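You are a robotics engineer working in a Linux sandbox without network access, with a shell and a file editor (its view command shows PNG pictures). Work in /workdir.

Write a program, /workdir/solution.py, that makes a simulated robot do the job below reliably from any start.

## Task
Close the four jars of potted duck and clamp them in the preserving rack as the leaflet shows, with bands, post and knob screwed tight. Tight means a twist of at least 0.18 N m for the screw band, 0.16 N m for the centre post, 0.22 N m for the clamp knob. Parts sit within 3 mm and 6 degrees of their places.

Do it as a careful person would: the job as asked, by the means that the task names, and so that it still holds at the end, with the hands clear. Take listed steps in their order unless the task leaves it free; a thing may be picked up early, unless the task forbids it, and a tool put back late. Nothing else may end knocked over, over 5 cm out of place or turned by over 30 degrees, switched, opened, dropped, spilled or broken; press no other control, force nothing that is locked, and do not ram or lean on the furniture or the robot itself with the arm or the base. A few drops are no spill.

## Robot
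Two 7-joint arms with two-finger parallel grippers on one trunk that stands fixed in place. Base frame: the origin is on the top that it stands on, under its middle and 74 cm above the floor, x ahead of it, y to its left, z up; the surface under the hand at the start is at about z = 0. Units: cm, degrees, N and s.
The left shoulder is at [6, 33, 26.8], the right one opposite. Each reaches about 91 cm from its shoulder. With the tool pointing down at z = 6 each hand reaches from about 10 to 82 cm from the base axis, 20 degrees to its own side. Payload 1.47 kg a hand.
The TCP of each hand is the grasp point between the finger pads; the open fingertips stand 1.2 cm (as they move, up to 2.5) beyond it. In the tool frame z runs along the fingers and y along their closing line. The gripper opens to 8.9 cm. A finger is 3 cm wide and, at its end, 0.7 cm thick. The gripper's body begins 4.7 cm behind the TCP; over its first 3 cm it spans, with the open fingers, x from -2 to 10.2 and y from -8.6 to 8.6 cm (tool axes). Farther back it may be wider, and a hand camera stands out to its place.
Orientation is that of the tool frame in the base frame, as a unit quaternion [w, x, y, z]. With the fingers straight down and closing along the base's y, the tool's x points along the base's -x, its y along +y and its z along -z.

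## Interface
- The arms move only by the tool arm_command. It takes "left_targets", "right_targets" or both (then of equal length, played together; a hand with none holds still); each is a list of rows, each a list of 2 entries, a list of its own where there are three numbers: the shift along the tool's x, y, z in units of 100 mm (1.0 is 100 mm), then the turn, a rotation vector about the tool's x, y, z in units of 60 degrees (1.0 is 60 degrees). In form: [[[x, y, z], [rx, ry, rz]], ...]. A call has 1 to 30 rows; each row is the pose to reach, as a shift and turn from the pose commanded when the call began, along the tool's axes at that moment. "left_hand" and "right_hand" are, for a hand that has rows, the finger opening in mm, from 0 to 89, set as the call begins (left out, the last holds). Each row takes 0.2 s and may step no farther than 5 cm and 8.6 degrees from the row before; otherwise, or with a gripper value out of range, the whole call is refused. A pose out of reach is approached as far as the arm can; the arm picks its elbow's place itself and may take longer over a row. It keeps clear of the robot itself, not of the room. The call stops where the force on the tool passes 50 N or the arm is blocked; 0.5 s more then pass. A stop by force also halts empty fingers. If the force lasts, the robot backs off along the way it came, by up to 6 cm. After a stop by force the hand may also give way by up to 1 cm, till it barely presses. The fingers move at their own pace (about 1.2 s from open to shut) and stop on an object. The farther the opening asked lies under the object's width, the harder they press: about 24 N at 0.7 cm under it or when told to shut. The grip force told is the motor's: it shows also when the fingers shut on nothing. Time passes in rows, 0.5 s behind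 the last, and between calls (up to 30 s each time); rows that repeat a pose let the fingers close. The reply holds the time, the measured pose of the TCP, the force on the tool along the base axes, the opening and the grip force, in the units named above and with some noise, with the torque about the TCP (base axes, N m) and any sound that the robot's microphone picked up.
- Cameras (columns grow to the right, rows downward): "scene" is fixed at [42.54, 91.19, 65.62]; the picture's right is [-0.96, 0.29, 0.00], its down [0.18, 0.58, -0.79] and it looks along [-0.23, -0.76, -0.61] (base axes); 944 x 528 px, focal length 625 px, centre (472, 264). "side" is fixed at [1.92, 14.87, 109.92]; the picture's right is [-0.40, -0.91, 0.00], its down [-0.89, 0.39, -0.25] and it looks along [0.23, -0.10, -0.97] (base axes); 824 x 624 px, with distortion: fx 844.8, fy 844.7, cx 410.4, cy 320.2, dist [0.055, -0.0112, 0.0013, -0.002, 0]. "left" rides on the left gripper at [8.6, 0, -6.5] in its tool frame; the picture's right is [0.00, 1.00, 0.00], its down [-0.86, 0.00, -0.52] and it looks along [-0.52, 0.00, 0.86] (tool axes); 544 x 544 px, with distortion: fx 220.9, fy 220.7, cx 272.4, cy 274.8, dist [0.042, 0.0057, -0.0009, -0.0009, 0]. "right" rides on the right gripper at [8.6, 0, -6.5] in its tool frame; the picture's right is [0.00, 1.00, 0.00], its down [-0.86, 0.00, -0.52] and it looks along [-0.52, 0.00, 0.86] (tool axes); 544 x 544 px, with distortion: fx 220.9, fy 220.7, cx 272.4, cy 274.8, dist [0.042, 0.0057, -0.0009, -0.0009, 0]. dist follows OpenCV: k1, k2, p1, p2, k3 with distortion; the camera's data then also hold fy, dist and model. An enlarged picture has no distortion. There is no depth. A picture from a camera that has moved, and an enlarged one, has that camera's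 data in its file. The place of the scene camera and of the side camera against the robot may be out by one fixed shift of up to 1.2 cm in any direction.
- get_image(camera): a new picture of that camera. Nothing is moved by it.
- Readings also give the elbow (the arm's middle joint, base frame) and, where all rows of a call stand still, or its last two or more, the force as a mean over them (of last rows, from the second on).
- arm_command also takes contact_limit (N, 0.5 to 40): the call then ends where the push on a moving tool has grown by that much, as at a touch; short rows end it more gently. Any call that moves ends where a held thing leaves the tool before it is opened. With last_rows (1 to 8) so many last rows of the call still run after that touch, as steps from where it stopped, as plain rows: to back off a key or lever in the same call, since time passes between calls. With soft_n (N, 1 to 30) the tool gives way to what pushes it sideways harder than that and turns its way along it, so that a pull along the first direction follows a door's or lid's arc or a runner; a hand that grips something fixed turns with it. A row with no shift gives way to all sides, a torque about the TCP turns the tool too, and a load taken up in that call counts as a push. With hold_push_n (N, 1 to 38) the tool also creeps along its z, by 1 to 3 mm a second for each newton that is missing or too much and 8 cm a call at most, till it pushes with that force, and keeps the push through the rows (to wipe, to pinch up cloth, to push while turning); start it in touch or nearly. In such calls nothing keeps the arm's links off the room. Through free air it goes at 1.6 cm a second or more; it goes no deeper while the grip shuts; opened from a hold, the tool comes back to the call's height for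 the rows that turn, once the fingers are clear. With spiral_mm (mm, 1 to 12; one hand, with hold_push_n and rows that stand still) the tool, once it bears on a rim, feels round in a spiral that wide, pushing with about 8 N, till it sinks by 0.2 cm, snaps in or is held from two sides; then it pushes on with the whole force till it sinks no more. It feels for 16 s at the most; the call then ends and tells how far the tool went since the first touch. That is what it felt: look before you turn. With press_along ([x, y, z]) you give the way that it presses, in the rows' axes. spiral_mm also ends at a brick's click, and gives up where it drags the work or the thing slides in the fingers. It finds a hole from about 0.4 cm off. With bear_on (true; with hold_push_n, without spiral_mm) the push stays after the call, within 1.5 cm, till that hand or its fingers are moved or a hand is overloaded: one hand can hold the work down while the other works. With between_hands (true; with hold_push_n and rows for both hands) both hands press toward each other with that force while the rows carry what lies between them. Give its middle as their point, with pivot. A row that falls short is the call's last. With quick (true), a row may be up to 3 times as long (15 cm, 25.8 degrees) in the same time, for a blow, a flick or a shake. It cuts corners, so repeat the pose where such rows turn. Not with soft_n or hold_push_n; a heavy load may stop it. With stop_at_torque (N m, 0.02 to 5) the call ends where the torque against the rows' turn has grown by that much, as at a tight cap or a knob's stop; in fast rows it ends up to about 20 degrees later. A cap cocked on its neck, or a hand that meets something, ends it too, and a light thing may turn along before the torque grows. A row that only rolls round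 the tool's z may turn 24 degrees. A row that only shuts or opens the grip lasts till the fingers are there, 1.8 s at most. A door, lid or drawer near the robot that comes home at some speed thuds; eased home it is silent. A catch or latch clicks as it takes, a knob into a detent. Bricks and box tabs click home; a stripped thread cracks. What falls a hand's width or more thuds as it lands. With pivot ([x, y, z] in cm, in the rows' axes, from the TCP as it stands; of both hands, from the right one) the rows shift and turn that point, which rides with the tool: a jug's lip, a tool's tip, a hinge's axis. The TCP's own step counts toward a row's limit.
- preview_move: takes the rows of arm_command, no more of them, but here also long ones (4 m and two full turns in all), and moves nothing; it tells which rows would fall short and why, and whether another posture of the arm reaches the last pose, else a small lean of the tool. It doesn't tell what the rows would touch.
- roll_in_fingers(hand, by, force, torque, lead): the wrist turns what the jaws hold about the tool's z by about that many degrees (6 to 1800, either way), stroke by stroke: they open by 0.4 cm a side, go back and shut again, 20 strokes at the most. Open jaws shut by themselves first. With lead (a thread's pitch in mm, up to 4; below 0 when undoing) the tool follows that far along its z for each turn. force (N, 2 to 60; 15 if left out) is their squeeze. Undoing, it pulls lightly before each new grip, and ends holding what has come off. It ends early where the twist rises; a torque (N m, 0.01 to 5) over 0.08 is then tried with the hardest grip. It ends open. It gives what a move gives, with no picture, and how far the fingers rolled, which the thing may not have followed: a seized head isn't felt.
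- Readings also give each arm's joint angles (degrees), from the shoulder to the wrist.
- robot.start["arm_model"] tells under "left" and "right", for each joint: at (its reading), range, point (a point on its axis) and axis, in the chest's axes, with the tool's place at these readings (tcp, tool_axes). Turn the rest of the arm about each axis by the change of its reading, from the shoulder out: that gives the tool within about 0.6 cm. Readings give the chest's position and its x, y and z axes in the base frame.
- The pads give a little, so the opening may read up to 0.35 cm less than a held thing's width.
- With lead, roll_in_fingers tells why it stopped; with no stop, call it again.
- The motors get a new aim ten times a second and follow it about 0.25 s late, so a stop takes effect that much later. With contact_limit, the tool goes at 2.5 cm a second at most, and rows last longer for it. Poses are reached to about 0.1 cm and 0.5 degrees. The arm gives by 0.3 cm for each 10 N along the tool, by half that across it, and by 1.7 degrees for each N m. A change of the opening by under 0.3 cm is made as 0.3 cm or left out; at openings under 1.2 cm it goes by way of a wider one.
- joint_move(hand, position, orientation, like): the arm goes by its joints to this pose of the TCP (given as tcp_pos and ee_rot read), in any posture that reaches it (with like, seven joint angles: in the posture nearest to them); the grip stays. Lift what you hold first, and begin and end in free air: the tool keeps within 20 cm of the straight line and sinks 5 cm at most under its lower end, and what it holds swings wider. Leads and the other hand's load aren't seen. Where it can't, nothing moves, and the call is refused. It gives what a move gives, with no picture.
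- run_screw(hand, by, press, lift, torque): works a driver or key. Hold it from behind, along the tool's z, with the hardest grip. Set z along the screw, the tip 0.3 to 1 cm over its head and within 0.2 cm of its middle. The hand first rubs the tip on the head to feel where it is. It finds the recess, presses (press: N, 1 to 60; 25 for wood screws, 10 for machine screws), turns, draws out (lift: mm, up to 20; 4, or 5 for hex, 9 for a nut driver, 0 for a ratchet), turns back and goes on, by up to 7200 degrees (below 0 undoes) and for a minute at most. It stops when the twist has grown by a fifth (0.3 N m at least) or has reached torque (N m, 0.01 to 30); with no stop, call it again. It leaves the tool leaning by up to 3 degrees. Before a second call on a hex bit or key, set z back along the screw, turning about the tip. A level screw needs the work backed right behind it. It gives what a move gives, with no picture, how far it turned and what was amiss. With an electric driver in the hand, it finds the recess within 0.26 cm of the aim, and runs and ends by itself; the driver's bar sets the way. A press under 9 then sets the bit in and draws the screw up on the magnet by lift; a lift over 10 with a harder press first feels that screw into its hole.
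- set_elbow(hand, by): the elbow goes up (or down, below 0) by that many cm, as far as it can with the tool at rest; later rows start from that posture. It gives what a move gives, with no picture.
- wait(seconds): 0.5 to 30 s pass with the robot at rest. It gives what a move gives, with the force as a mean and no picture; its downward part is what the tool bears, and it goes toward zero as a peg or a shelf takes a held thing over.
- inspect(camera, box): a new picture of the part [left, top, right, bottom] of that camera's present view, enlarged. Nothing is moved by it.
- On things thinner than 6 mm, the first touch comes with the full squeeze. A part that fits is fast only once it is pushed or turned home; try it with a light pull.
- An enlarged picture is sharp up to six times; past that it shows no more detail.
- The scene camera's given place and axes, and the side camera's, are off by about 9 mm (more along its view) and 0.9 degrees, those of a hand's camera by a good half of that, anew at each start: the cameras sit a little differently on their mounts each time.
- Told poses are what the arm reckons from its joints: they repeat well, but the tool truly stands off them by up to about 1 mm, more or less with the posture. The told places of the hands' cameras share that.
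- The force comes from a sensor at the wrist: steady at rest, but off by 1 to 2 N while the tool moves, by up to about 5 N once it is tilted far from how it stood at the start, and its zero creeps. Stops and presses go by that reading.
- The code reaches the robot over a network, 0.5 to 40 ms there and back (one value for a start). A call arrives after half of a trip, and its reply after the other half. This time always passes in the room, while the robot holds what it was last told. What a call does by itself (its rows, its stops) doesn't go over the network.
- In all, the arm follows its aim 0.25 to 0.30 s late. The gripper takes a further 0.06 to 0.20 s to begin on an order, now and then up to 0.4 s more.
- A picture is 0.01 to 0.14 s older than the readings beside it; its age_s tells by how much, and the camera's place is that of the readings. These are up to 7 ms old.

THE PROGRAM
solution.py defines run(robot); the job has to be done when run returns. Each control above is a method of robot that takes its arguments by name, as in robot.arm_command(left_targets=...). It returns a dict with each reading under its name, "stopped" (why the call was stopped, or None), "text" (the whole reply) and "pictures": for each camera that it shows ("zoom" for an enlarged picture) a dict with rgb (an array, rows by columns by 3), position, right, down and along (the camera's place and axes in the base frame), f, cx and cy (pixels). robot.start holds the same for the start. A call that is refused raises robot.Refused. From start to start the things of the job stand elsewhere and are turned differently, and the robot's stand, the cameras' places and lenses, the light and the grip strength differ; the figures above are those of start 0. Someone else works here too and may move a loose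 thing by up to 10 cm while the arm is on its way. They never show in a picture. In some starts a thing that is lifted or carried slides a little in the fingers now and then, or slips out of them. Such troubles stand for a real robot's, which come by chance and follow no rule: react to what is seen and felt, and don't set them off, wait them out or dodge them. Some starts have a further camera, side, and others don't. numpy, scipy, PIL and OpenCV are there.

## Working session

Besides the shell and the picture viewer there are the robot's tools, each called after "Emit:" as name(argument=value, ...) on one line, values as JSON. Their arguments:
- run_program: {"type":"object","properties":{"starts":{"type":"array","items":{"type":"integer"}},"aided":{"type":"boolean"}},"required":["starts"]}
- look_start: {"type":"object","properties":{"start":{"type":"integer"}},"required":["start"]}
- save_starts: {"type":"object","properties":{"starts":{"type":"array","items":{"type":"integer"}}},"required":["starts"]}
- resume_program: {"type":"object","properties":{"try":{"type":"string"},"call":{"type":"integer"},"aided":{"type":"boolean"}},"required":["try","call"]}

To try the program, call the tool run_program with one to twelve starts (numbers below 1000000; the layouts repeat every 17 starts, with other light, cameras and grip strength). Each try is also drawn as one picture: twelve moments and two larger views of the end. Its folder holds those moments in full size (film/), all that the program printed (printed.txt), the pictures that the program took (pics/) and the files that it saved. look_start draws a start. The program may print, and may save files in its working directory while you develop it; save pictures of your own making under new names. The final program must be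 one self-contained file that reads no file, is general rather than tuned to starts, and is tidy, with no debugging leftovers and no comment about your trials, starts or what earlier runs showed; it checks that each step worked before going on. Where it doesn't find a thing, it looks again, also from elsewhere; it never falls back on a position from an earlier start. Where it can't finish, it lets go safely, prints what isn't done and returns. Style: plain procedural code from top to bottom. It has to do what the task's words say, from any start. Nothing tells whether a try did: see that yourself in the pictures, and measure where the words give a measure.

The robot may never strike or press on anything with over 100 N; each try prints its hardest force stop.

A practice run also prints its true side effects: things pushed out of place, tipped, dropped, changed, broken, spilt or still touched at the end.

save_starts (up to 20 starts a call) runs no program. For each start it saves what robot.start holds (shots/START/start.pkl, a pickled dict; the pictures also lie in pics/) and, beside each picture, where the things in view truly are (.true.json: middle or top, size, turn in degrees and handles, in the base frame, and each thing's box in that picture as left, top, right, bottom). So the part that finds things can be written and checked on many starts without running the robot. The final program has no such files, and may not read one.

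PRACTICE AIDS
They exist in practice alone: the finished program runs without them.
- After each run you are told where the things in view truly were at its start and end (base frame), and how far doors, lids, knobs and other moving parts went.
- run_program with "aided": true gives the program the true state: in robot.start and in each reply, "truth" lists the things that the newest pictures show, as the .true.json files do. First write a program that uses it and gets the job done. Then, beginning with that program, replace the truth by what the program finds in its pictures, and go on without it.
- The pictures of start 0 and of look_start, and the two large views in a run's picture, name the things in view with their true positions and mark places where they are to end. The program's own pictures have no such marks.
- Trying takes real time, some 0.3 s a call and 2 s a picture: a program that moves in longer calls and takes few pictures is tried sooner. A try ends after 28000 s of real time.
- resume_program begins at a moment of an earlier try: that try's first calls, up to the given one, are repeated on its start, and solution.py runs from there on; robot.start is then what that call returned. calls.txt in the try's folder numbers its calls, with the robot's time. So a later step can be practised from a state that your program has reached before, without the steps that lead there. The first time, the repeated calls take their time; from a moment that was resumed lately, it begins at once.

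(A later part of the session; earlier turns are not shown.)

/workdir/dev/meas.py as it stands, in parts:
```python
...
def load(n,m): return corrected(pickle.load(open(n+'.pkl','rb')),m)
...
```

View /workdir/runs/033_start150/film.png

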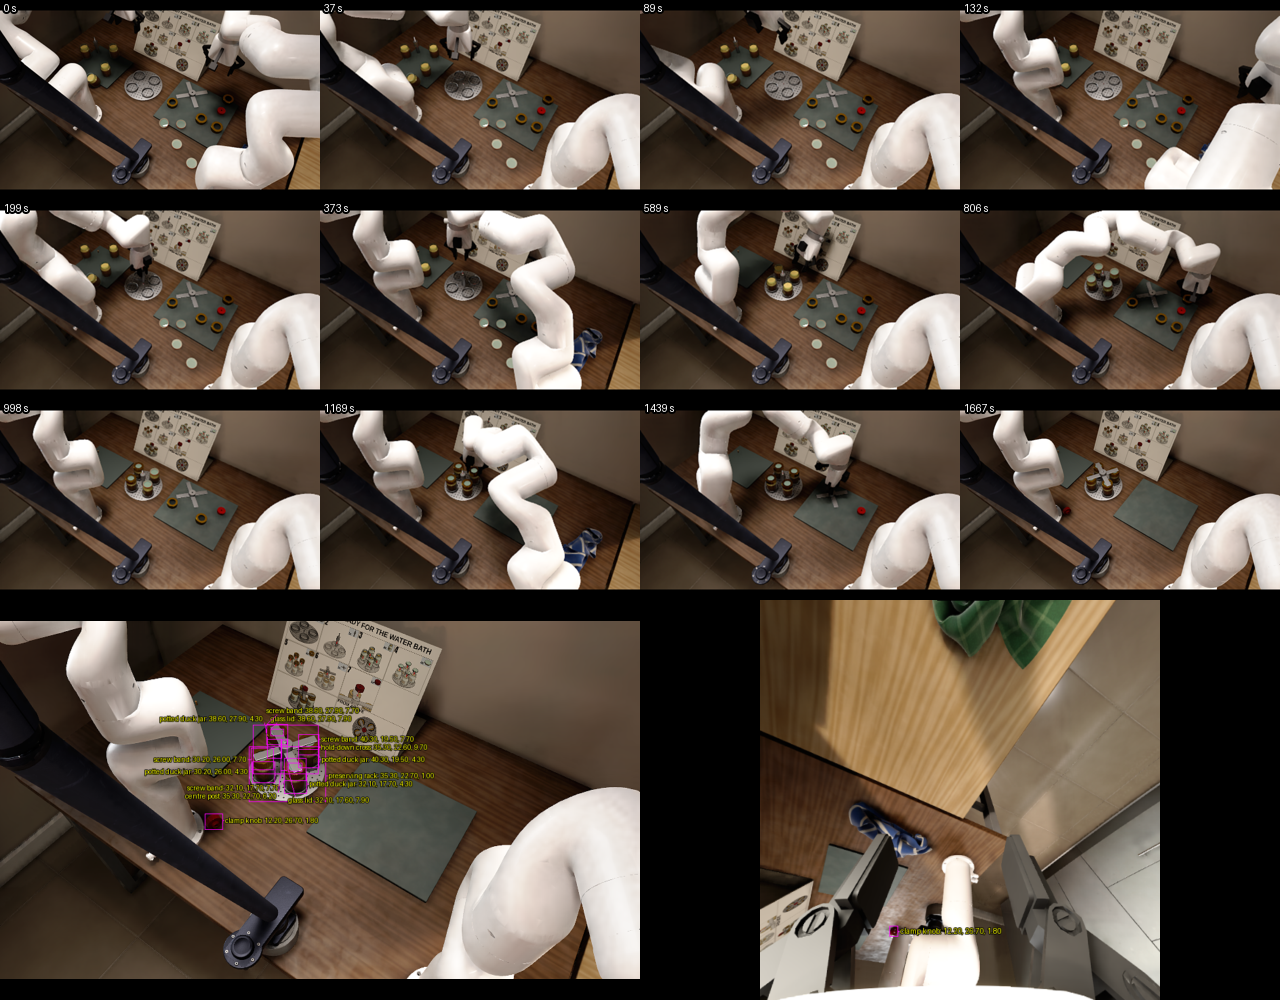

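```bash
cd /workdir; awk '$2>1385' runs/033_start150/calls.txt | awk '{printf "%s:%s:%s ", $1,$2,substr($4,1,5)} END{print ""}' | cut -c1-2600; grep -v "s \(inspect\|arm_command\|joint_move\|roll_in_fingers\)$" runs/033_start150/calls.txt | head; ls runs/033_start150/pics | tail -3
```

```text
726:1385.5:arm_c 727:1387.4:arm_c 728:1391.2:joint 729:1392.6:arm_c 730:1392.6:inspe 731:1397.1:arm_c 732:1397.1:inspe 733:1398.1:arm_c 734:1400.9:arm_c 735:1402.1:arm_c 736:1404.1:arm_c 737:1405.5:arm_c 738:1406.8:arm_c 739:1408.0:arm_c 740:1409.4:arm_c 741:1409.4:inspe 742:1411.0:arm_c 743:1414.7:joint 744:1415.9:arm_c 745:1417.9:arm_c 746:1419.5:arm_c 747:1421.6:joint 748:1424.6:joint 749:1426.9:joint 750:1428.9:joint 751:1430.1:arm_c 752:1430.1:inspe 753:1437.1:arm_c 754:1437.2:inspe 755:1438.5:arm_c 756:1440.9:arm_c 757:1442.3:arm_c 758:1443.7:arm_c 759:1445.3:arm_c 760:1445.3:inspe 761:1447.3:joint 762:1449.7:joint 763:1449.7:inspe 764:1450.1:inspe 765:1453.0:arm_c 766:1453.1:inspe 767:1455.4:arm_c 768:1456.2:arm_c 769:1462.8:arm_c 770:1464.0:arm_c 771:1465.2:arm_c 772:1465.2:inspe 773:1467.4:joint 774:1468.5:arm_c 775:1471.5:joint 776:1473.5:arm_c 777:1473.6:inspe 778:1480.4:arm_c 779:1480.5:inspe 780:1481.6:arm_c 781:1484.3:arm_c 782:1486.1:arm_c 783:1487.5:arm_c 784:1489.2:arm_c 785:1489.2:inspe 786:1490.8:joint 787:1493.8:joint 788:1493.8:inspe 789:1494.0:inspe 790:1497.3:arm_c 791:1497.3:inspe 792:1498.8:arm_c 793:1499.5:arm_c 794:1502.0:arm_c 795:1503.2:arm_c 796:1504.6:arm_c 797:1504.6:inspe 798:1506.1:arm_c 799:1507.0:arm_c 800:1507.1:inspe 801:1507.1:inspe 802:1507.1:inspe 803:1507.2:inspe 804:1507.2:inspe 805:1507.2:inspe 806:1517.5:inspe 807:1517.9:inspe 808:1518.2:inspe 809:1518.5:inspe 810:1518.9:inspe 811:1519.2:inspe 812:1519.5:inspe 813:1519.9:inspe 814:1521.1:joint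 815:1523.2:joint 816:1523.3:inspe 817:1523.3:inspe 818:1523.3:inspe 819:1523.4:inspe 820:1523.4:inspe 821:1523.4:inspe 822:1536.9:inspe 823:1537.2:inspe 824:1537.6:inspe 825:1537.9:inspe 826:1538.2:inspe 827:1538.6:inspe 828:1539.0:inspe 829:1541.4:arm_c 830:1541.5:inspe 831:1541.5:inspe 832:1541.5:inspe 833:1541.6:inspe 834:1541.6:inspe 835:1541.6:inspe 836:1550.5:inspe 837:1550.8:inspe 838:1551.2:inspe 839:1551.5:inspe 840:1551.8:inspe 841:1552.2:inspe 842:1552.5:inspe 843:1552.8:inspe 844:1553.9:joint 845:1555.3:joint 846:1555.3:inspe 847:1555.4:inspe 848:1555.4:inspe 849:1555.5:inspe 850:1555.5:inspe 851:1555.5:inspe 852:1568.0:inspe 853:1568.4:inspe 854:1568.8:inspe 855:1569.1:inspe 856:1569.4:inspe 857:1571.9:arm_c 858:1571.9:inspe 859:1572.0:inspe 860:1572.0:inspe 861:1572.0:inspe 862:1572.0:inspe 863:1572.1:inspe 864:1580.6:inspe 865:1580.9:inspe 866:1581.3:inspe 867:1581.7:inspe 868:1582.0:inspe 869:1582.4:inspe 870:1582.7:inspe 871:1583.0:inspe 872:1584.3:joint 873:1585.7:joint 874:1585.7:inspe 875:1585.7:inspe 876:1585.8:inspe 877:1585.8:inspe 878:1585.8:inspe
998_zoom.png
999_zoom.json
999_zoom.png
```

```bash
cd /workdir && python - <<'E'
import glob,json,os,re,cv2,numpy as np
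calls=[l.split() for l in open('runs/033_start150/calls.txt')]
ins=[int(c[0]) for c in calls if c[3]=='inspect']
fs=sorted(glob.glob('runs/033_start150/pics/*_zoom.png'),key=lambda f:int(os.path.basename(f).split('_')[0]))
print(len(ins),len(fs),fs[0],fs[-1])
m=dict(zip(ins,fs)); ims=[]
for c in (779,785,788,789,791,797):
    j=json.load(open(m[c].replace('.png','.json'))); print(c,m[c],np.round(j['position'],2),round(j['f']))
    im=cv2.resize(cv2.imread(m[c]),(460,460)); im=(255*(im/255.)**0.7).astype(np.uint8); cv2.putText(im,str(c),(5,22),0,0.8,(0,255,0),2); ims.append(im)
cv2.imwrite('v/k150.png',np.vstack([np.hstack(ims[:3]),np.hstack(ims[3:])]))
E
```

```text
364 364 runs/033_start150/pics/004_zoom.png runs/033_start150/pics/1000_zoom.png
779 runs/033_start150/pics/836_zoom.png [ 48.46 -11.07  13.18] 1308
785 runs/033_start150/pics/842_zoom.png [ 48.29 -11.25  28.45] 1022
788 runs/033_start150/pics/845_zoom.png [42.44 18.11 28.52] 1030
789 runs/033_start150/pics/846_zoom.png [42.45 18.1  28.52] 717
791 runs/033_start150/pics/848_zoom.png [42.5  17.91 22.65] 1022
797 runs/033_start150/pics/854_zoom.png [42.51 17.97 23.96] 1308
```

View /workdir/v/k150.png

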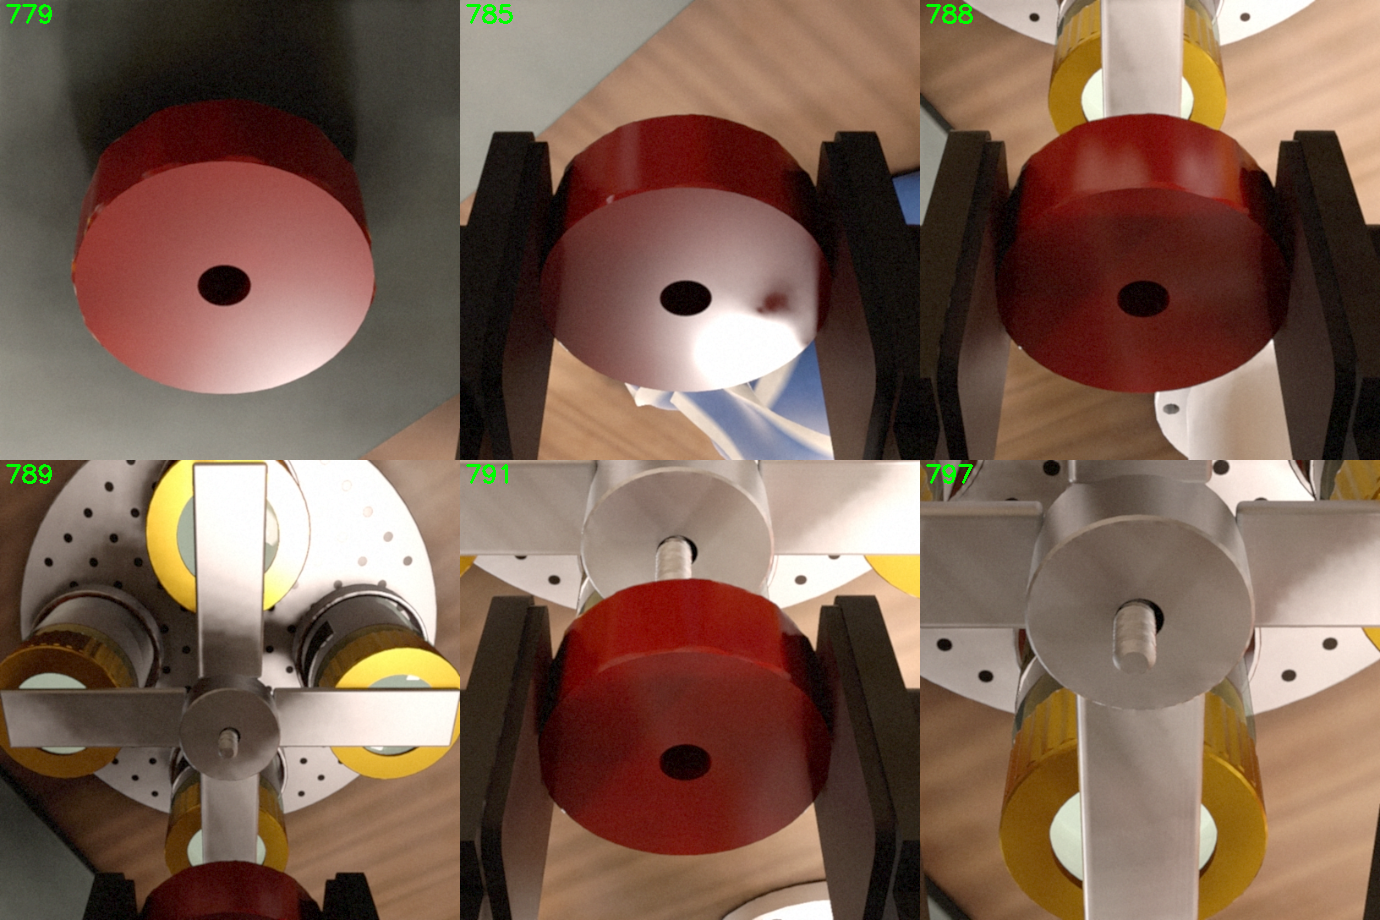

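```bash
cd /workdir; ls; cmp solution.py dev/main_032.py && echo same; wc -l solution.py; ls runs | tail -30; cat runs/033_start150/printed.txt | tail -20; ls runs/033_start150
```

```text
build.sh
dev
montage.py
pics
runs
shots
solution.py
start0
v
same
1436 solution.py
031_start131
031_start132
031_start133
031_start134
031_start135
031_start136
032_start137
032_start138
032_start139
032_start140
032_start141
032_start142
032_start143
032_start144
032_start145
032_start146
032_start147
032_start148
033_start149
033_start150
033_start151
033_start152
033_start153
033_start154
033_start155
033_start156
033_start157
033_start158
033_start159
033_start160
Stopped: no knob is to be seen within reach.
Not done: 1 x knob not in place.
calls.txt
film
film.png
pics
printed.txt
solution.py
```

```bash
cd /workdir; sed -n 1,420p solution.py
```

```text
"""Closes four jars of potted duck and clamps them in the preserving rack.

Lengths are in cm and angles in degrees. A pose is a 4 x 4 matrix; a part's own frame has its
origin in the middle of its underside and z along its axis.
"""
from itertools import islice

import cv2
import numpy as np
from numpy.linalg import inv, norm
from scipy.optimize import least_squares
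from scipy.spatial.transform import Rotation

X, Y, Z = 0, 1, 2
OTHER = {"left": "right", "right": "left"}
SIDE = {"left": 1, "right": -1}

# The arms.
SHOULDER = {"left": np.array([6.0, 33.0, 26.8]), "right": np.array([6.0, -33.0, 26.8])}
JOINT_SIGN = {"left": np.array([-1, 1, -1, 1, -1, 1, -1]), "right": np.ones(7)}
JOINT_LOW = np.array([-171, -80, -171, 30, -171, -90, -170])
JOINT_HIGH = np.array([171, 114, 171, 177, 171, 174, 170])
UPPER_ARM = np.array([5.25, 0, 29.3])
FOREARM = np.array([-7.75, 0, 34.25])
WRIST = np.array([-7.6, 0, 24.7])
FLANGE = np.diag([-1.0, -1.0, 1.0])
HOVER = 22  # the height at which the tool travels
BLOCKED = 100  # the cost of a way that is not free
DETOUR = 18  # the cost of having to grip a part twice

# The rack.
PLATE = 0.66
RINGS = [(4.3, 4.3), (-4.3, 4.3), (-4.3, -4.3), (4.3, -4.3)]
HOLES = [(1.4 * i, 1.4 * j) for i in range(-6, 7) for j in range(-6, 7) if 1.2 < np.hypot(i, j) < 6.4]
CROSS_ARM = np.array([(0.3, 1.8), (4.88, 6.37), (6.37, 4.88), (1.8, 0.3)])
CROSS_EDGES = [[(*start * flip, 0.33), (*end * flip, 0.33)] for start, end in zip(CROSS_ARM, CROSS_ARM[1:])
               for flip in ((1, 1), (1, -1), (-1, 1), (-1, -1))]

# How things look. circles: (x, y, radius, height); lines: pairs of points; walls: (radius, low, high) of
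# cylinders whose sides show; opaque: (x, y, inner radius, outer radius, low, high) of tubes that hide edges;
# face: (radius, height) of a ring on the top face, where the colour is taken; fallen: the look to an eye that
# is lower than the slope given with it. SEAL is the ring on which a lid's rubber shows from below.
LOOKS = {
    "rack": dict(
        circles=[(0, 0, 9.75, PLATE)] + [(x, y, r, 2.06) for x, y in RINGS for r in (2.86, 2.98)]
        + [(x, y, 0.17, PLATE) for x, y in HOLES],
        opaque=[(x, y, 2.69, 2.98, PLATE, 2) for x, y in RINGS], face=(9.3, PLATE)),
    "leaflet": dict(
        lines=[[(0, -21.4, 0.2), (0, 21.4, 0.2)]] + [[(0, y, 0.2), (6, y, 9)] for y in (-21.4, 0, 21.4)],
        face=(0, 0)),
    "cross": dict(
        circles=[(0, 0, 0.33, 1.8), (0, 0, 1.68, 1.75)], lines=CROSS_EDGES,
        opaque=[(0, 0, -1, 1.68, 0, 1.75)], face=(1.0, 1.8)),
    "knob": dict(
        circles=[(0, 0, 0.32, 2.1), (0, 0, 1.85, 2.1), (0, 0, 1.87, 0.7)],
        walls=[(1.86, 0.7, 2.1)], opaque=[(0, 0, -1, 1.85, 0.7, 2.1)], face=(1.1, 2.1),
        fallen=dict(
            circles=[(0, 0, 0.42, 0), (0, 0, 0.86, 0), (0, 0, 0.89, 0.68), (0, 0, 1.86, 0.68), (0, 0, 1.86, 2.1)],
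            walls=[(1.86, 0.7, 2.1)], opaque=[(0, 0, -1, 1.85, 0.7, 2.1), (0, 0, -1, 0.86, 0, 0.7)], slope=0)),
    "band": dict(
        circles=[(0, 0, 1.576, 2.1), (0, 0, 2.548, 2.04), (0, 0, 2.55, 0.08)], walls=[(2.545, 0, 2)],
        opaque=[(0, 0, 1.58, 2.5, 1.8, 2.04), (0, 0, 2.25, 2.54, 0, 2)], face=(2.05, 2.1),
        fallen=dict(
            circles=[(0, 0, 2.52, 0), (0, 0, 2.4, 0), (0, 0, 2.29, 0.13), (0, 0, 1.578, 1.87), (0, 0, 2.548, 2.04)],
            walls=[(2.545, 0, 2)], opaque=[(0, 0, 1.58, 2.5, 1.9, 2.04), (0, 0, 2.3, 2.54, 0.1, 2)], slope=0)),
    "jar": dict(
        circles=[(0, 0, 1.92, 6.2), (0, 0, 1.94, 7.2), (0, 0, 2.245, 7.2), (0, 0, 2.245, 5.8),
                 (0, 0, 2.45, 4.92), (0, 0, 2.6, 0.15)], walls=[(2.59, 0.3, 5.2)],
        opaque=[(0, 0, -1, 2.44, 0, 4.92), (0, 0, -1, 2.24, 4.92, 5.8), (0, 0, -1, 1.92, 5.8, 6.2)],
        face=(1.2, 5.8),
        fallen=dict(
            circles=[(0, 0, 2.24, 7.2), (0, 0, 1.92, 6.2), (0, 0, 2.42, 4.8), (0, 0, 2.34, 0.4), (0, 0, 2.6, 0.15)],
            walls=[(2.6, 0.3, 5.2), (2.4, 0.5, 4.8), (2.245, 5.9, 7.1)],
            opaque=[(0, 0, -1, 2.35, 0.4, 4.8), (0, 0, -1, 2.2, 4.8, 5.5), (0, 0, -1, 1.92, 5.5, 6.2)], slope=0.8)),
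    "lid": dict(
        circles=[(0, 0, 2.217, 1.25), (0, 0, 2.235, 0.8), (0, 0, 1.868, 0.8), (0, 0, 1.75, 0),
                 (0, 0, 2.25, 0.64)],
        opaque=[(0, 0, 1.8, 2.25, 0, 0.78)], face=(1.0, 1.3),
        fallen=dict(
            circles=[(0, 0, 1.74, 0), (0, 0, 1.88, 0.62), (0, 0, 2.25, 0.62), (0, 0, 2.22, 1.25)],
            opaque=[(0, 0, -1, 2.24, 0.64, 1.25), (0, 0, -1, 1.86, 0.15, 0.62)], slope=0)),
    "post": dict(
        circles=[(0, 0, 1.21, 8), (0, 0, 0.2, 11), (0, 0, 0.29, 8), (0, 0, 1.245, 5.1), (0, 0, 0.91, 1.45),
                 (0, 0, 0.9, 0)], walls=[(0.9, 0, 5.1), (1.245, 5.1, 8), (0.29, 8, 11)],
        opaque=[(0, 0, -1, 0.9, 0, 5.1), (0, 0, -1, 1.22, 5.1, 8), (0, 0, -1, 0.29, 8, 10.9)], face=(0.8, 8)),
}
SEAL = (2.06, 0.62)

# How parts are handled. body: (radius, low, high) of the cylinders that they fill; width and at: the width
# and the height at which they are gripped; bite: how far the fingertips reach past that; slant: the steepest
# grip; entry and rest: how far over its final place a part first meets its seat, and how far over it it
# rests before it is screwed; tight: the twist asked for (N m); sure: the score that a picture has to give.
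PARTS = {
    "rack": dict(count=1, body=[(9.8, 0, 0.7)], sure=0.45),
    "post": dict(count=1, body=[(1.25, 0, 8), (0.3, 8, 11)], width=2.5, at=6.4, bite=1.2, slant=90,
                 entry=1.45, rest=0.4, tight=0.16, sure=0.55),
    "jar": dict(count=4, body=[(2.6, 0, 7.2)], width=5.2, at=4.4, bite=1.6, slant=72, entry=1.45, rest=0, sure=0.5),
    "lid": dict(count=4, body=[(2.25, 0, 1.3)], width=4.5, at=1, bite=0.5, slant=45, entry=0.65, rest=0, sure=0.55),
    "band": dict(count=4, body=[(2.55, 0, 2.1)], width=5.1, at=1.3, bite=1, slant=30,
                 entry=1.85, rest=0.55, tight=0.18, sure=0.65),
    "cross": dict(count=1, body=[(8, 0, 0.5), (1.7, 0, 1.8)], width=3.4, at=1.2, bite=0.55, slant=20,
                  entry=2.9, rest=0, sure=0.6),
    "knob": dict(count=1, body=[(1.9, 0, 2.1)], width=3.8, at=1.4, bite=1, slant=30,
                 entry=1.1, rest=0.7, tight=0.22, sure=0.6),
    "leaflet": dict(count=1, body=[], sure=0.55),
}
PITCHES = [0] + [sign * pitch for pitch in (10, 20, 30, 45, 60, 72, 90, 115, 135, 150, 165) for sign in (1, -1)] + [180]
MEETING = (38, 0, 27)  # where a part that lay upside down passes from hand to hand
STROKE = 30  # the longest turn in one grip when tightening
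HEAVY = 7  # a lift that takes more than this (N) has caught on something
DIRECTIONS = 12  # edges in pictures are sorted into so many directions

rig = {}  # the robot, its latest readings, its cameras' mounts and what its hands hold
things = []  # all that has been found, each with its kind, its pose and how far the work on it has got


# ---------------------------------------------------------------- poses

def spin(axis, degrees):
    """Rotation matrices about a coordinate axis."""
    angle = np.radians(degrees)
    i, j = (axis + 1) % 3, (axis + 2) % 3
    matrix = np.zeros(np.shape(angle) + (3, 3))
    matrix[..., axis, axis] = 1
    matrix[..., i, i] = matrix[..., j, j] = np.cos(angle)
    matrix[..., j, i] = np.sin(angle)
    matrix[..., i, j] = -np.sin(angle)
    return matrix


def frame(position=(0, 0, 0), rotation=np.eye(3)):
    position = np.asarray(position, float)
    pose = np.zeros(np.broadcast_shapes(position.shape[:-1], rotation.shape[:-2]) + (4, 4))
    pose[..., :3, :3], pose[..., :3, 3], pose[..., 3, 3] = rotation, position, 1
    return pose


def up(distance):
    return frame([0, 0, distance])


def turned(degrees, axis=Z):
    return frame(rotation=spin(axis, degrees))


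def pointing(position, yaw, pitch=0):
    """A tool pose with the fingers down, the camera toward yaw and the fingers swung that way by pitch."""
    return frame(position, spin(Z, yaw) @ spin(X, 180) @ spin(Y, pitch))


def nudge(steps):
    """Poses from shifts and rotation vectors."""
    steps = np.asarray(steps, float)
    return frame(steps[..., :3], Rotation.from_rotvec(steps[..., 3:], degrees=True).as_matrix())


def as_step(pose):
    return np.r_[pose[:3, 3], Rotation.from_matrix(pose[:3, :3]).as_rotvec(degrees=True)]


def apart(pose, other, distance, angle):
    """Whether two poses differ by more than a distance or an angle."""
    step = as_step(inv(pose) @ other)
    return norm(step[:3]) > distance or norm(step[3:]) > angle


def carry(pose, points):
    return points @ np.swapaxes(pose[..., :3, :3], -1, -2) + pose[..., None, :3, 3]


def lean(pose):
    """The angle between a pose's z and the vertical."""
    return np.degrees(np.arccos(np.clip(pose[..., Z, Z], -1, 1)))


def bearing(origin, target):
    return np.degrees(np.arctan2(target[Y] - origin[Y], target[X] - origin[X]))


def askew(pose):
    """The least angle by which a pose has to be tipped to stand upright, lie flat or stand on its head."""
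    return (45 - lean(pose)) % 90 - 45


def levelled(pose):
    heading = spin(Z, bearing((0, 0), pose[:3, Z]))
    return frame(pose[:3, 3], heading @ spin(Y, askew(pose)) @ heading.T @ pose[:3, :3])


def centre_of(kind, pose):
    return (pose @ up(PARTS[kind]["body"][-1][2] / 2))[..., :3, 3]


def top(thing):
    return carry(thing["pose"], np.array([[0, 0, LOOKS[thing["kind"]]["face"][1]]]))[0]


# ---------------------------------------------------------------- the arms' geometry

def forward(hand, joints):
    """The tool's pose and the balls (x, y, z, radius) that fill the arm, from its joint angles."""
    joints = np.asarray(joints) * JOINT_SIGN[hand]
    links = [spin(Z, joints[..., 0])]
    for k in range(1, 7):
        links.append(links[-1] @ spin(Y if k % 2 else Z, joints[..., k]))
    elbow = SHOULDER[hand] + links[2] @ UPPER_ARM
    wrist = elbow + links[3] @ FOREARM
    centres = [elbow, SHOULDER[hand] + links[2] @ [0, 0, 21], wrist, wrist + links[5] @ [-7.6, 0, 3]]
    centres += [elbow + links[3] @ [-7.75, 0, length] for length in (5, 12, 19, 26)]
    centres = np.stack(centres, -2)
    radii = np.broadcast_to([7, 6, 6, 4.8, 5, 5, 5, 5.5], centres.shape[:-1])
    return frame(wrist + links[5] @ WRIST, links[6] @ FLANGE), np.concatenate([centres, radii[..., None]], -1)


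def postures(hand, pose):
    """All the joint angles, in steps of the last joint, that bring the tool to a pose."""
    q7 = np.tile(np.arange(-170, 170, 1.5), 4)
    wrist_branch, shoulder_branch = np.repeat([[1, 1, -1, -1], [1, -1, 1, -1]], len(q7) // 4, axis=1)
    link6 = pose[:3, :3] @ FLANGE @ spin(Z, -q7)
    span = pose[:3, 3] - link6 @ WRIST - SHOULDER[hand]
    upper, fore = norm(UPPER_ARM), norm(FOREARM)
    straight = np.arccos(UPPER_ARM @ FOREARM / (upper * fore))
    with np.errstate(invalid="ignore"):
        q4 = np.degrees(straight + np.arccos(((span ** 2).sum(1) - upper ** 2 - fore ** 2) / (2 * upper * fore)))
        span4 = spin(Y, -q4) @ UPPER_ARM + FOREARM
        span6 = np.einsum("nji,nj->ni", link6, span)
        sin5 = -span6[:, Y] / span4[:, X]
        cos5 = wrist_branch * np.sqrt(1 - sin5 ** 2)
    q5 = np.degrees(np.arctan2(sin5, cos5))
    q6 = np.degrees(np.arctan2(span4[:, X] * cos5, span4[:, Z]) - np.arctan2(span6[:, X], span6[:, Z]))
    q6 = (q6 + 180) % 360 - 180
    link3 = link6 @ spin(Y, -q6) @ spin(Z, -q5) @ spin(Y, -q4)
    q2 = shoulder_branch * np.degrees(np.arccos(np.clip(link3[:, Z, Z], -1, 1)))
    q1 = np.degrees(np.arctan2(shoulder_branch * link3[:, Y, Z], shoulder_branch * link3[:, X, Z]))
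    q3 = np.degrees(np.arctan2(shoulder_branch * link3[:, Z, Y], -shoulder_branch * link3[:, Z, X]))
    joints = np.stack([q1, q2, q3, q4, q5, q6, q7], 1) * JOINT_SIGN[hand]
    return joints[((joints > JOINT_LOW) & (joints < JOINT_HIGH)).all(1)]


def finger_length(gap):
    """How far the fingertips stand beyond the TCP at an opening."""
    return np.sqrt(5.5 ** 2 - (gap / 2 - 0.9) ** 2) - 3.0


def gripper(gap):
    """The balls that fill the gripper, in the tool's frame."""
    half, tip = gap / 2, finger_length(gap)
    finger = [(x, half + 0.35, tip - 0.4, 0.4) for x in (-1.1, 0, 1.1)]
    finger += [(x, half + out, tip - back, out) for x in (-0.85, 0.85) for out, back in ((0.55, 1.6), (0.7, 3))]
    finger += [(0, half + 1.4, tip - 4.3, 1.1), (0, half + 2.2, -3.8, 1.2), (0, half + 3, -5.6, 1.4),
               (0, 4.6, -7.5, 1.7), (0, 2.5, -6.6, 2.2), (0, 1.5, -9.5, 3.1), (-3.6, 0.8, -9.2, 1.7)]
    body = [(0, 0, -6.6, 2.2), (0, 0, -13, 3.9), (0, 0, -17, 4.2), (8.6, 0, -6.7, 1.8), (6, 0, -8.5, 1.2)]
    return np.array(finger + [(x, -y, z, r) for x, y, z, r in finger] + body)


def placed(poses, balls):
    """Balls carried to each of the poses."""
    centres = carry(poses, balls[:, :3])
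    return np.concatenate([centres, np.broadcast_to(balls[:, 3:], centres.shape[:-1] + (1,))], -1)


# ---------------------------------------------------------------- keeping clear

def obstacles(hand, skip=(), other_joints=None):
    """What an arm must keep clear of, as poses and sizes (half x, half y, radius, low, high, rounding)."""
    blocks = [(frame(), (200, 200, 0, -9, 0, 0)), (frame([78, 0, 0]), (10, 200, 0, 0, 200, 0)),
              (frame(), (0, 0, 2.2, 0, 150, 0)), (frame(), (0, 0, 5, 0, 10, 0)),
              (frame([-2.5, 0, 0]), (10.5, 3, 0, 9.5, 14, 0))]
    blocks += [(frame([*shoulder[:2], 0]), (0, 0, 8, 0, 34, 0)) for shoulder in SHOULDER.values()]
    for thing in things:
        if thing["kind"] == "leaflet":
            blocks.append((thing["pose"] @ turned(34, Y) @ frame([5, 0, 0]), (5, 21.5, 0, 0, 31, 0)))
        elif not any(thing is skipped for skipped in skip):
            blocks += [(thing["pose"], (0, 0, *body, 0)) for body in PARTS[thing["kind"]]["body"]]
        if thing["kind"] == "rack":
            blocks += [(thing["pose"] @ frame([x, y, 0]), (0, 0, 3, 0, 2.1, 0)) for x, y in RINGS]
    other_tool, other_arm = forward(OTHER[hand], rig["parked"][OTHER[hand]] if other_joints is None else other_joints)
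    upper_arm = np.linspace([*SHOULDER[OTHER[hand]], 14], [*other_arm[0, :3], 12], 4)
    for ball in np.r_[upper_arm, other_arm[2:] + (0, 0, 0, 1.5), placed(other_tool, gripper(5.2))]:
        blocks.append((frame(ball[:3]), (0, 0, 0, 0, 0, ball[3])))
    return inv(np.array([pose for pose, _ in blocks])), np.array([size for _, size in blocks], float)


def crowding(balls, around, margin):
    """A cost for each set of balls that grows as they come within the margin of obstacles."""
    frames, sizes = around
    sets = len(balls)
    balls = balls.reshape(-1, 4)
    local, sizes = carry(frames, balls[:, :3]), sizes[:, None]
    flat = norm(np.maximum(np.abs(local[..., :2]) - sizes[..., :2], 0), axis=-1) - sizes[..., 2]
    tall = np.maximum(sizes[..., 3] - local[..., Z], local[..., Z] - sizes[..., 4])
    room = np.hypot(np.maximum(flat, 0), np.maximum(tall, 0)) - sizes[..., 5] - balls[:, 3]
    room = room.reshape(len(frames), sets, -1).min(2)
    closeness = np.clip(1 - room / margin, 0, 2) ** 2
    return 4 * closeness.max(0) + closeness.sum(0) + BLOCKED * (room.min(0) < -0.1)


def strain(hand, joints, around):
    """A cost for each posture: low with the elbow up, the joints off their limits and the arm in the clear."""
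    poses, balls = forward(hand, joints)
    slack = np.minimum(joints - JOINT_LOW, JOINT_HIGH - joints)
    aside = joints[:, 0] * JOINT_SIGN[hand][0] - bearing(SHOULDER[hand], poses[0, :3, 3])
    return (0.015 * (np.abs(joints[:, 2]) + np.abs(joints[:, 4]) + np.abs(aside)) + 6 * (joints[:, 5] < 10)
            + 3 * (np.clip(1 - slack / 18, 0, 1) ** 2).sum(1) + crowding(balls, around, 5))


def hovering(pose):
    raised = pose.copy()
    raised[..., Z, 3] = np.maximum(pose[..., Z, 3], HOVER)
    return raised


def best_way(hand, ways, gap, around, bias=0, roll=0, limit=BLOCKED):
    """Chooses among ways, each a list of tool poses from a hover inward.

    Returns the cost, the index of the way and the joint angles along it. With roll, the last joint has
    to be able to turn that far clockwise.
    """
    ways = np.asarray(ways)
    costs = bias + crowding(placed(ways, gripper(gap)), around, 2)
    best = (limit, None, None)
    for index in np.argsort(costs):
        if costs[index] >= best[0]:
            break
        inner, outer = postures(hand, ways[index, -1]), postures(hand, ways[index, 0])
        inner = inner[np.abs(inner[:, 6] + JOINT_SIGN[hand][6] * roll) < JOINT_HIGH[6] - 10 * (roll > 0)]
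        if len(inner) and len(outer):
            change = norm(inner[:, None] - outer, axis=2)
            outer = outer[change.argmin(1)]
            total = (costs[index] + strain(hand, inner, around) + 0.5 * strain(hand, outer, around)
                     + BLOCKED * (change.min(1) > 90))
            k = total.argmin()
            if total[k] < best[0]:
                best = (total[k], index, (outer[k], inner[k]))
    return best


def route(hand, target):
    """The postures to pass on the way to a target posture."""
    start = np.array(rig["now"][hand + "_joint angles"])
    around = obstacles(hand, other_joints=rig["now"][OTHER[hand] + "_joint angles"])
    balls = gripper(rig["now"][hand + "_finger_gap"])
    if rig["held"][hand]:
        part, grip = rig["held"][hand]
        load = [(0, 0, height, radius) for radius, low, high in PARTS[part["kind"]]["body"] for height in (low, high)]
        balls = np.concatenate([balls, placed(inv(grip), np.array(load))])
    halfway = forward(hand, (start + target) / 2)[0]
    middle = forward(hand, np.array([start, target]))[0][:, :3, 3].mean(0)
    routes = [[start, target]]
    for x, z in ((middle[X], middle[Z] + 3), (middle[X] + 8, middle[Z] + 3), (36, 30), (30, 38)):
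        options = postures(hand, frame([x, middle[Y], z], halfway[:3, :3]))
        if len(options):
            routes.append([start, options[norm(options - (start + target) / 2, axis=1).argmin()], target])
    costs = []
    for stops in routes:
        poses, arm = forward(hand, np.linspace(stops[:-1], stops[1:], 13))
        tips = poses[..., :3, 3]
        bulge = norm(tips - np.linspace(tips[0], tips[-1], 13), axis=-1).max()
        costs.append(len(stops) + 20 * (bulge > 17) + crowding(arm[None], around, 4)[0]
                     + crowding(placed(poses, balls)[None], around, 4)[0])
    return routes[int(np.argmin(costs))][1:]


# ---------------------------------------------------------------- moving

def order(control, **arguments):
    """Calls one of the robot's moving controls and returns why it stopped, if it did."""
    rig["now"] = getattr(rig["robot"], control)(**arguments)
    return rig["now"]["stopped"]


def tool(hand):
    w, x, y, z = rig["now"][hand + "_ee_rot"]
    return frame(rig["now"][hand + "_tcp_pos"], Rotation.from_quat([x, y, z, w]).as_matrix())


def steer(hand, steps, **options):
    """Moves the tool through steps, each a shift and a rotation vector from its present aim."""
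    rows = [[(step[:3] / 10).tolist(), (step[3:] / 60).tolist()] for step in np.asarray(steps, float)]
    return order("arm_command", **{hand + "_targets": rows}, **options)


def glide(hand, goal, pace=3.5, **options):
    """Moves the tool to a pose in a straight line."""
    step = as_step(inv(tool(hand)) @ goal)
    count = int(min(max(norm(step[:3]) / pace, norm(step[3:]) / 7), 29)) + 1
    return steer(hand, np.linspace(0, 1, count + 1)[1:, None] * step, **options)


def set_gap(hand, gap):
    """Drives the fingers to an opening and returns the one that they reach."""
    steer(hand, np.zeros((1, 6)), **{hand + "_hand": round(10 * gap, 1)})
    return rig["now"][hand + "_finger_gap"]


def rise(hand):
    if tool(hand)[Z, 3] < HOVER - 2:
        glide(hand, hovering(tool(hand)))


def swing(hand, joints):
    """Moves an arm by its joints to a posture; tells whether it got there."""
    pose = forward(hand, joints)[0]
    x, y, z, w = Rotation.from_matrix(pose[:3, :3]).as_quat().tolist()
    return not order("joint_move", hand=hand, position=pose[:3, 3].tolist(), orientation=[w, x, y, z],
                     like=joints.tolist())


def lead(hand, joints):
    """Leads the tool along the way that it would swing to a posture; tells whether it got there."""
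    way = forward(hand, np.linspace(rig["now"][hand + "_joint angles"], joints, 9))[0]
    return not any(glide(hand, pose) or apart(tool(hand), pose, 2, 8) for pose in way[1:])


def travel(hand, joints):
    """Takes an arm through free air to a posture; tells whether it got there.

    Where a swing is refused, the tool first goes a little way out into the open.
    """
    rise(hand)
```

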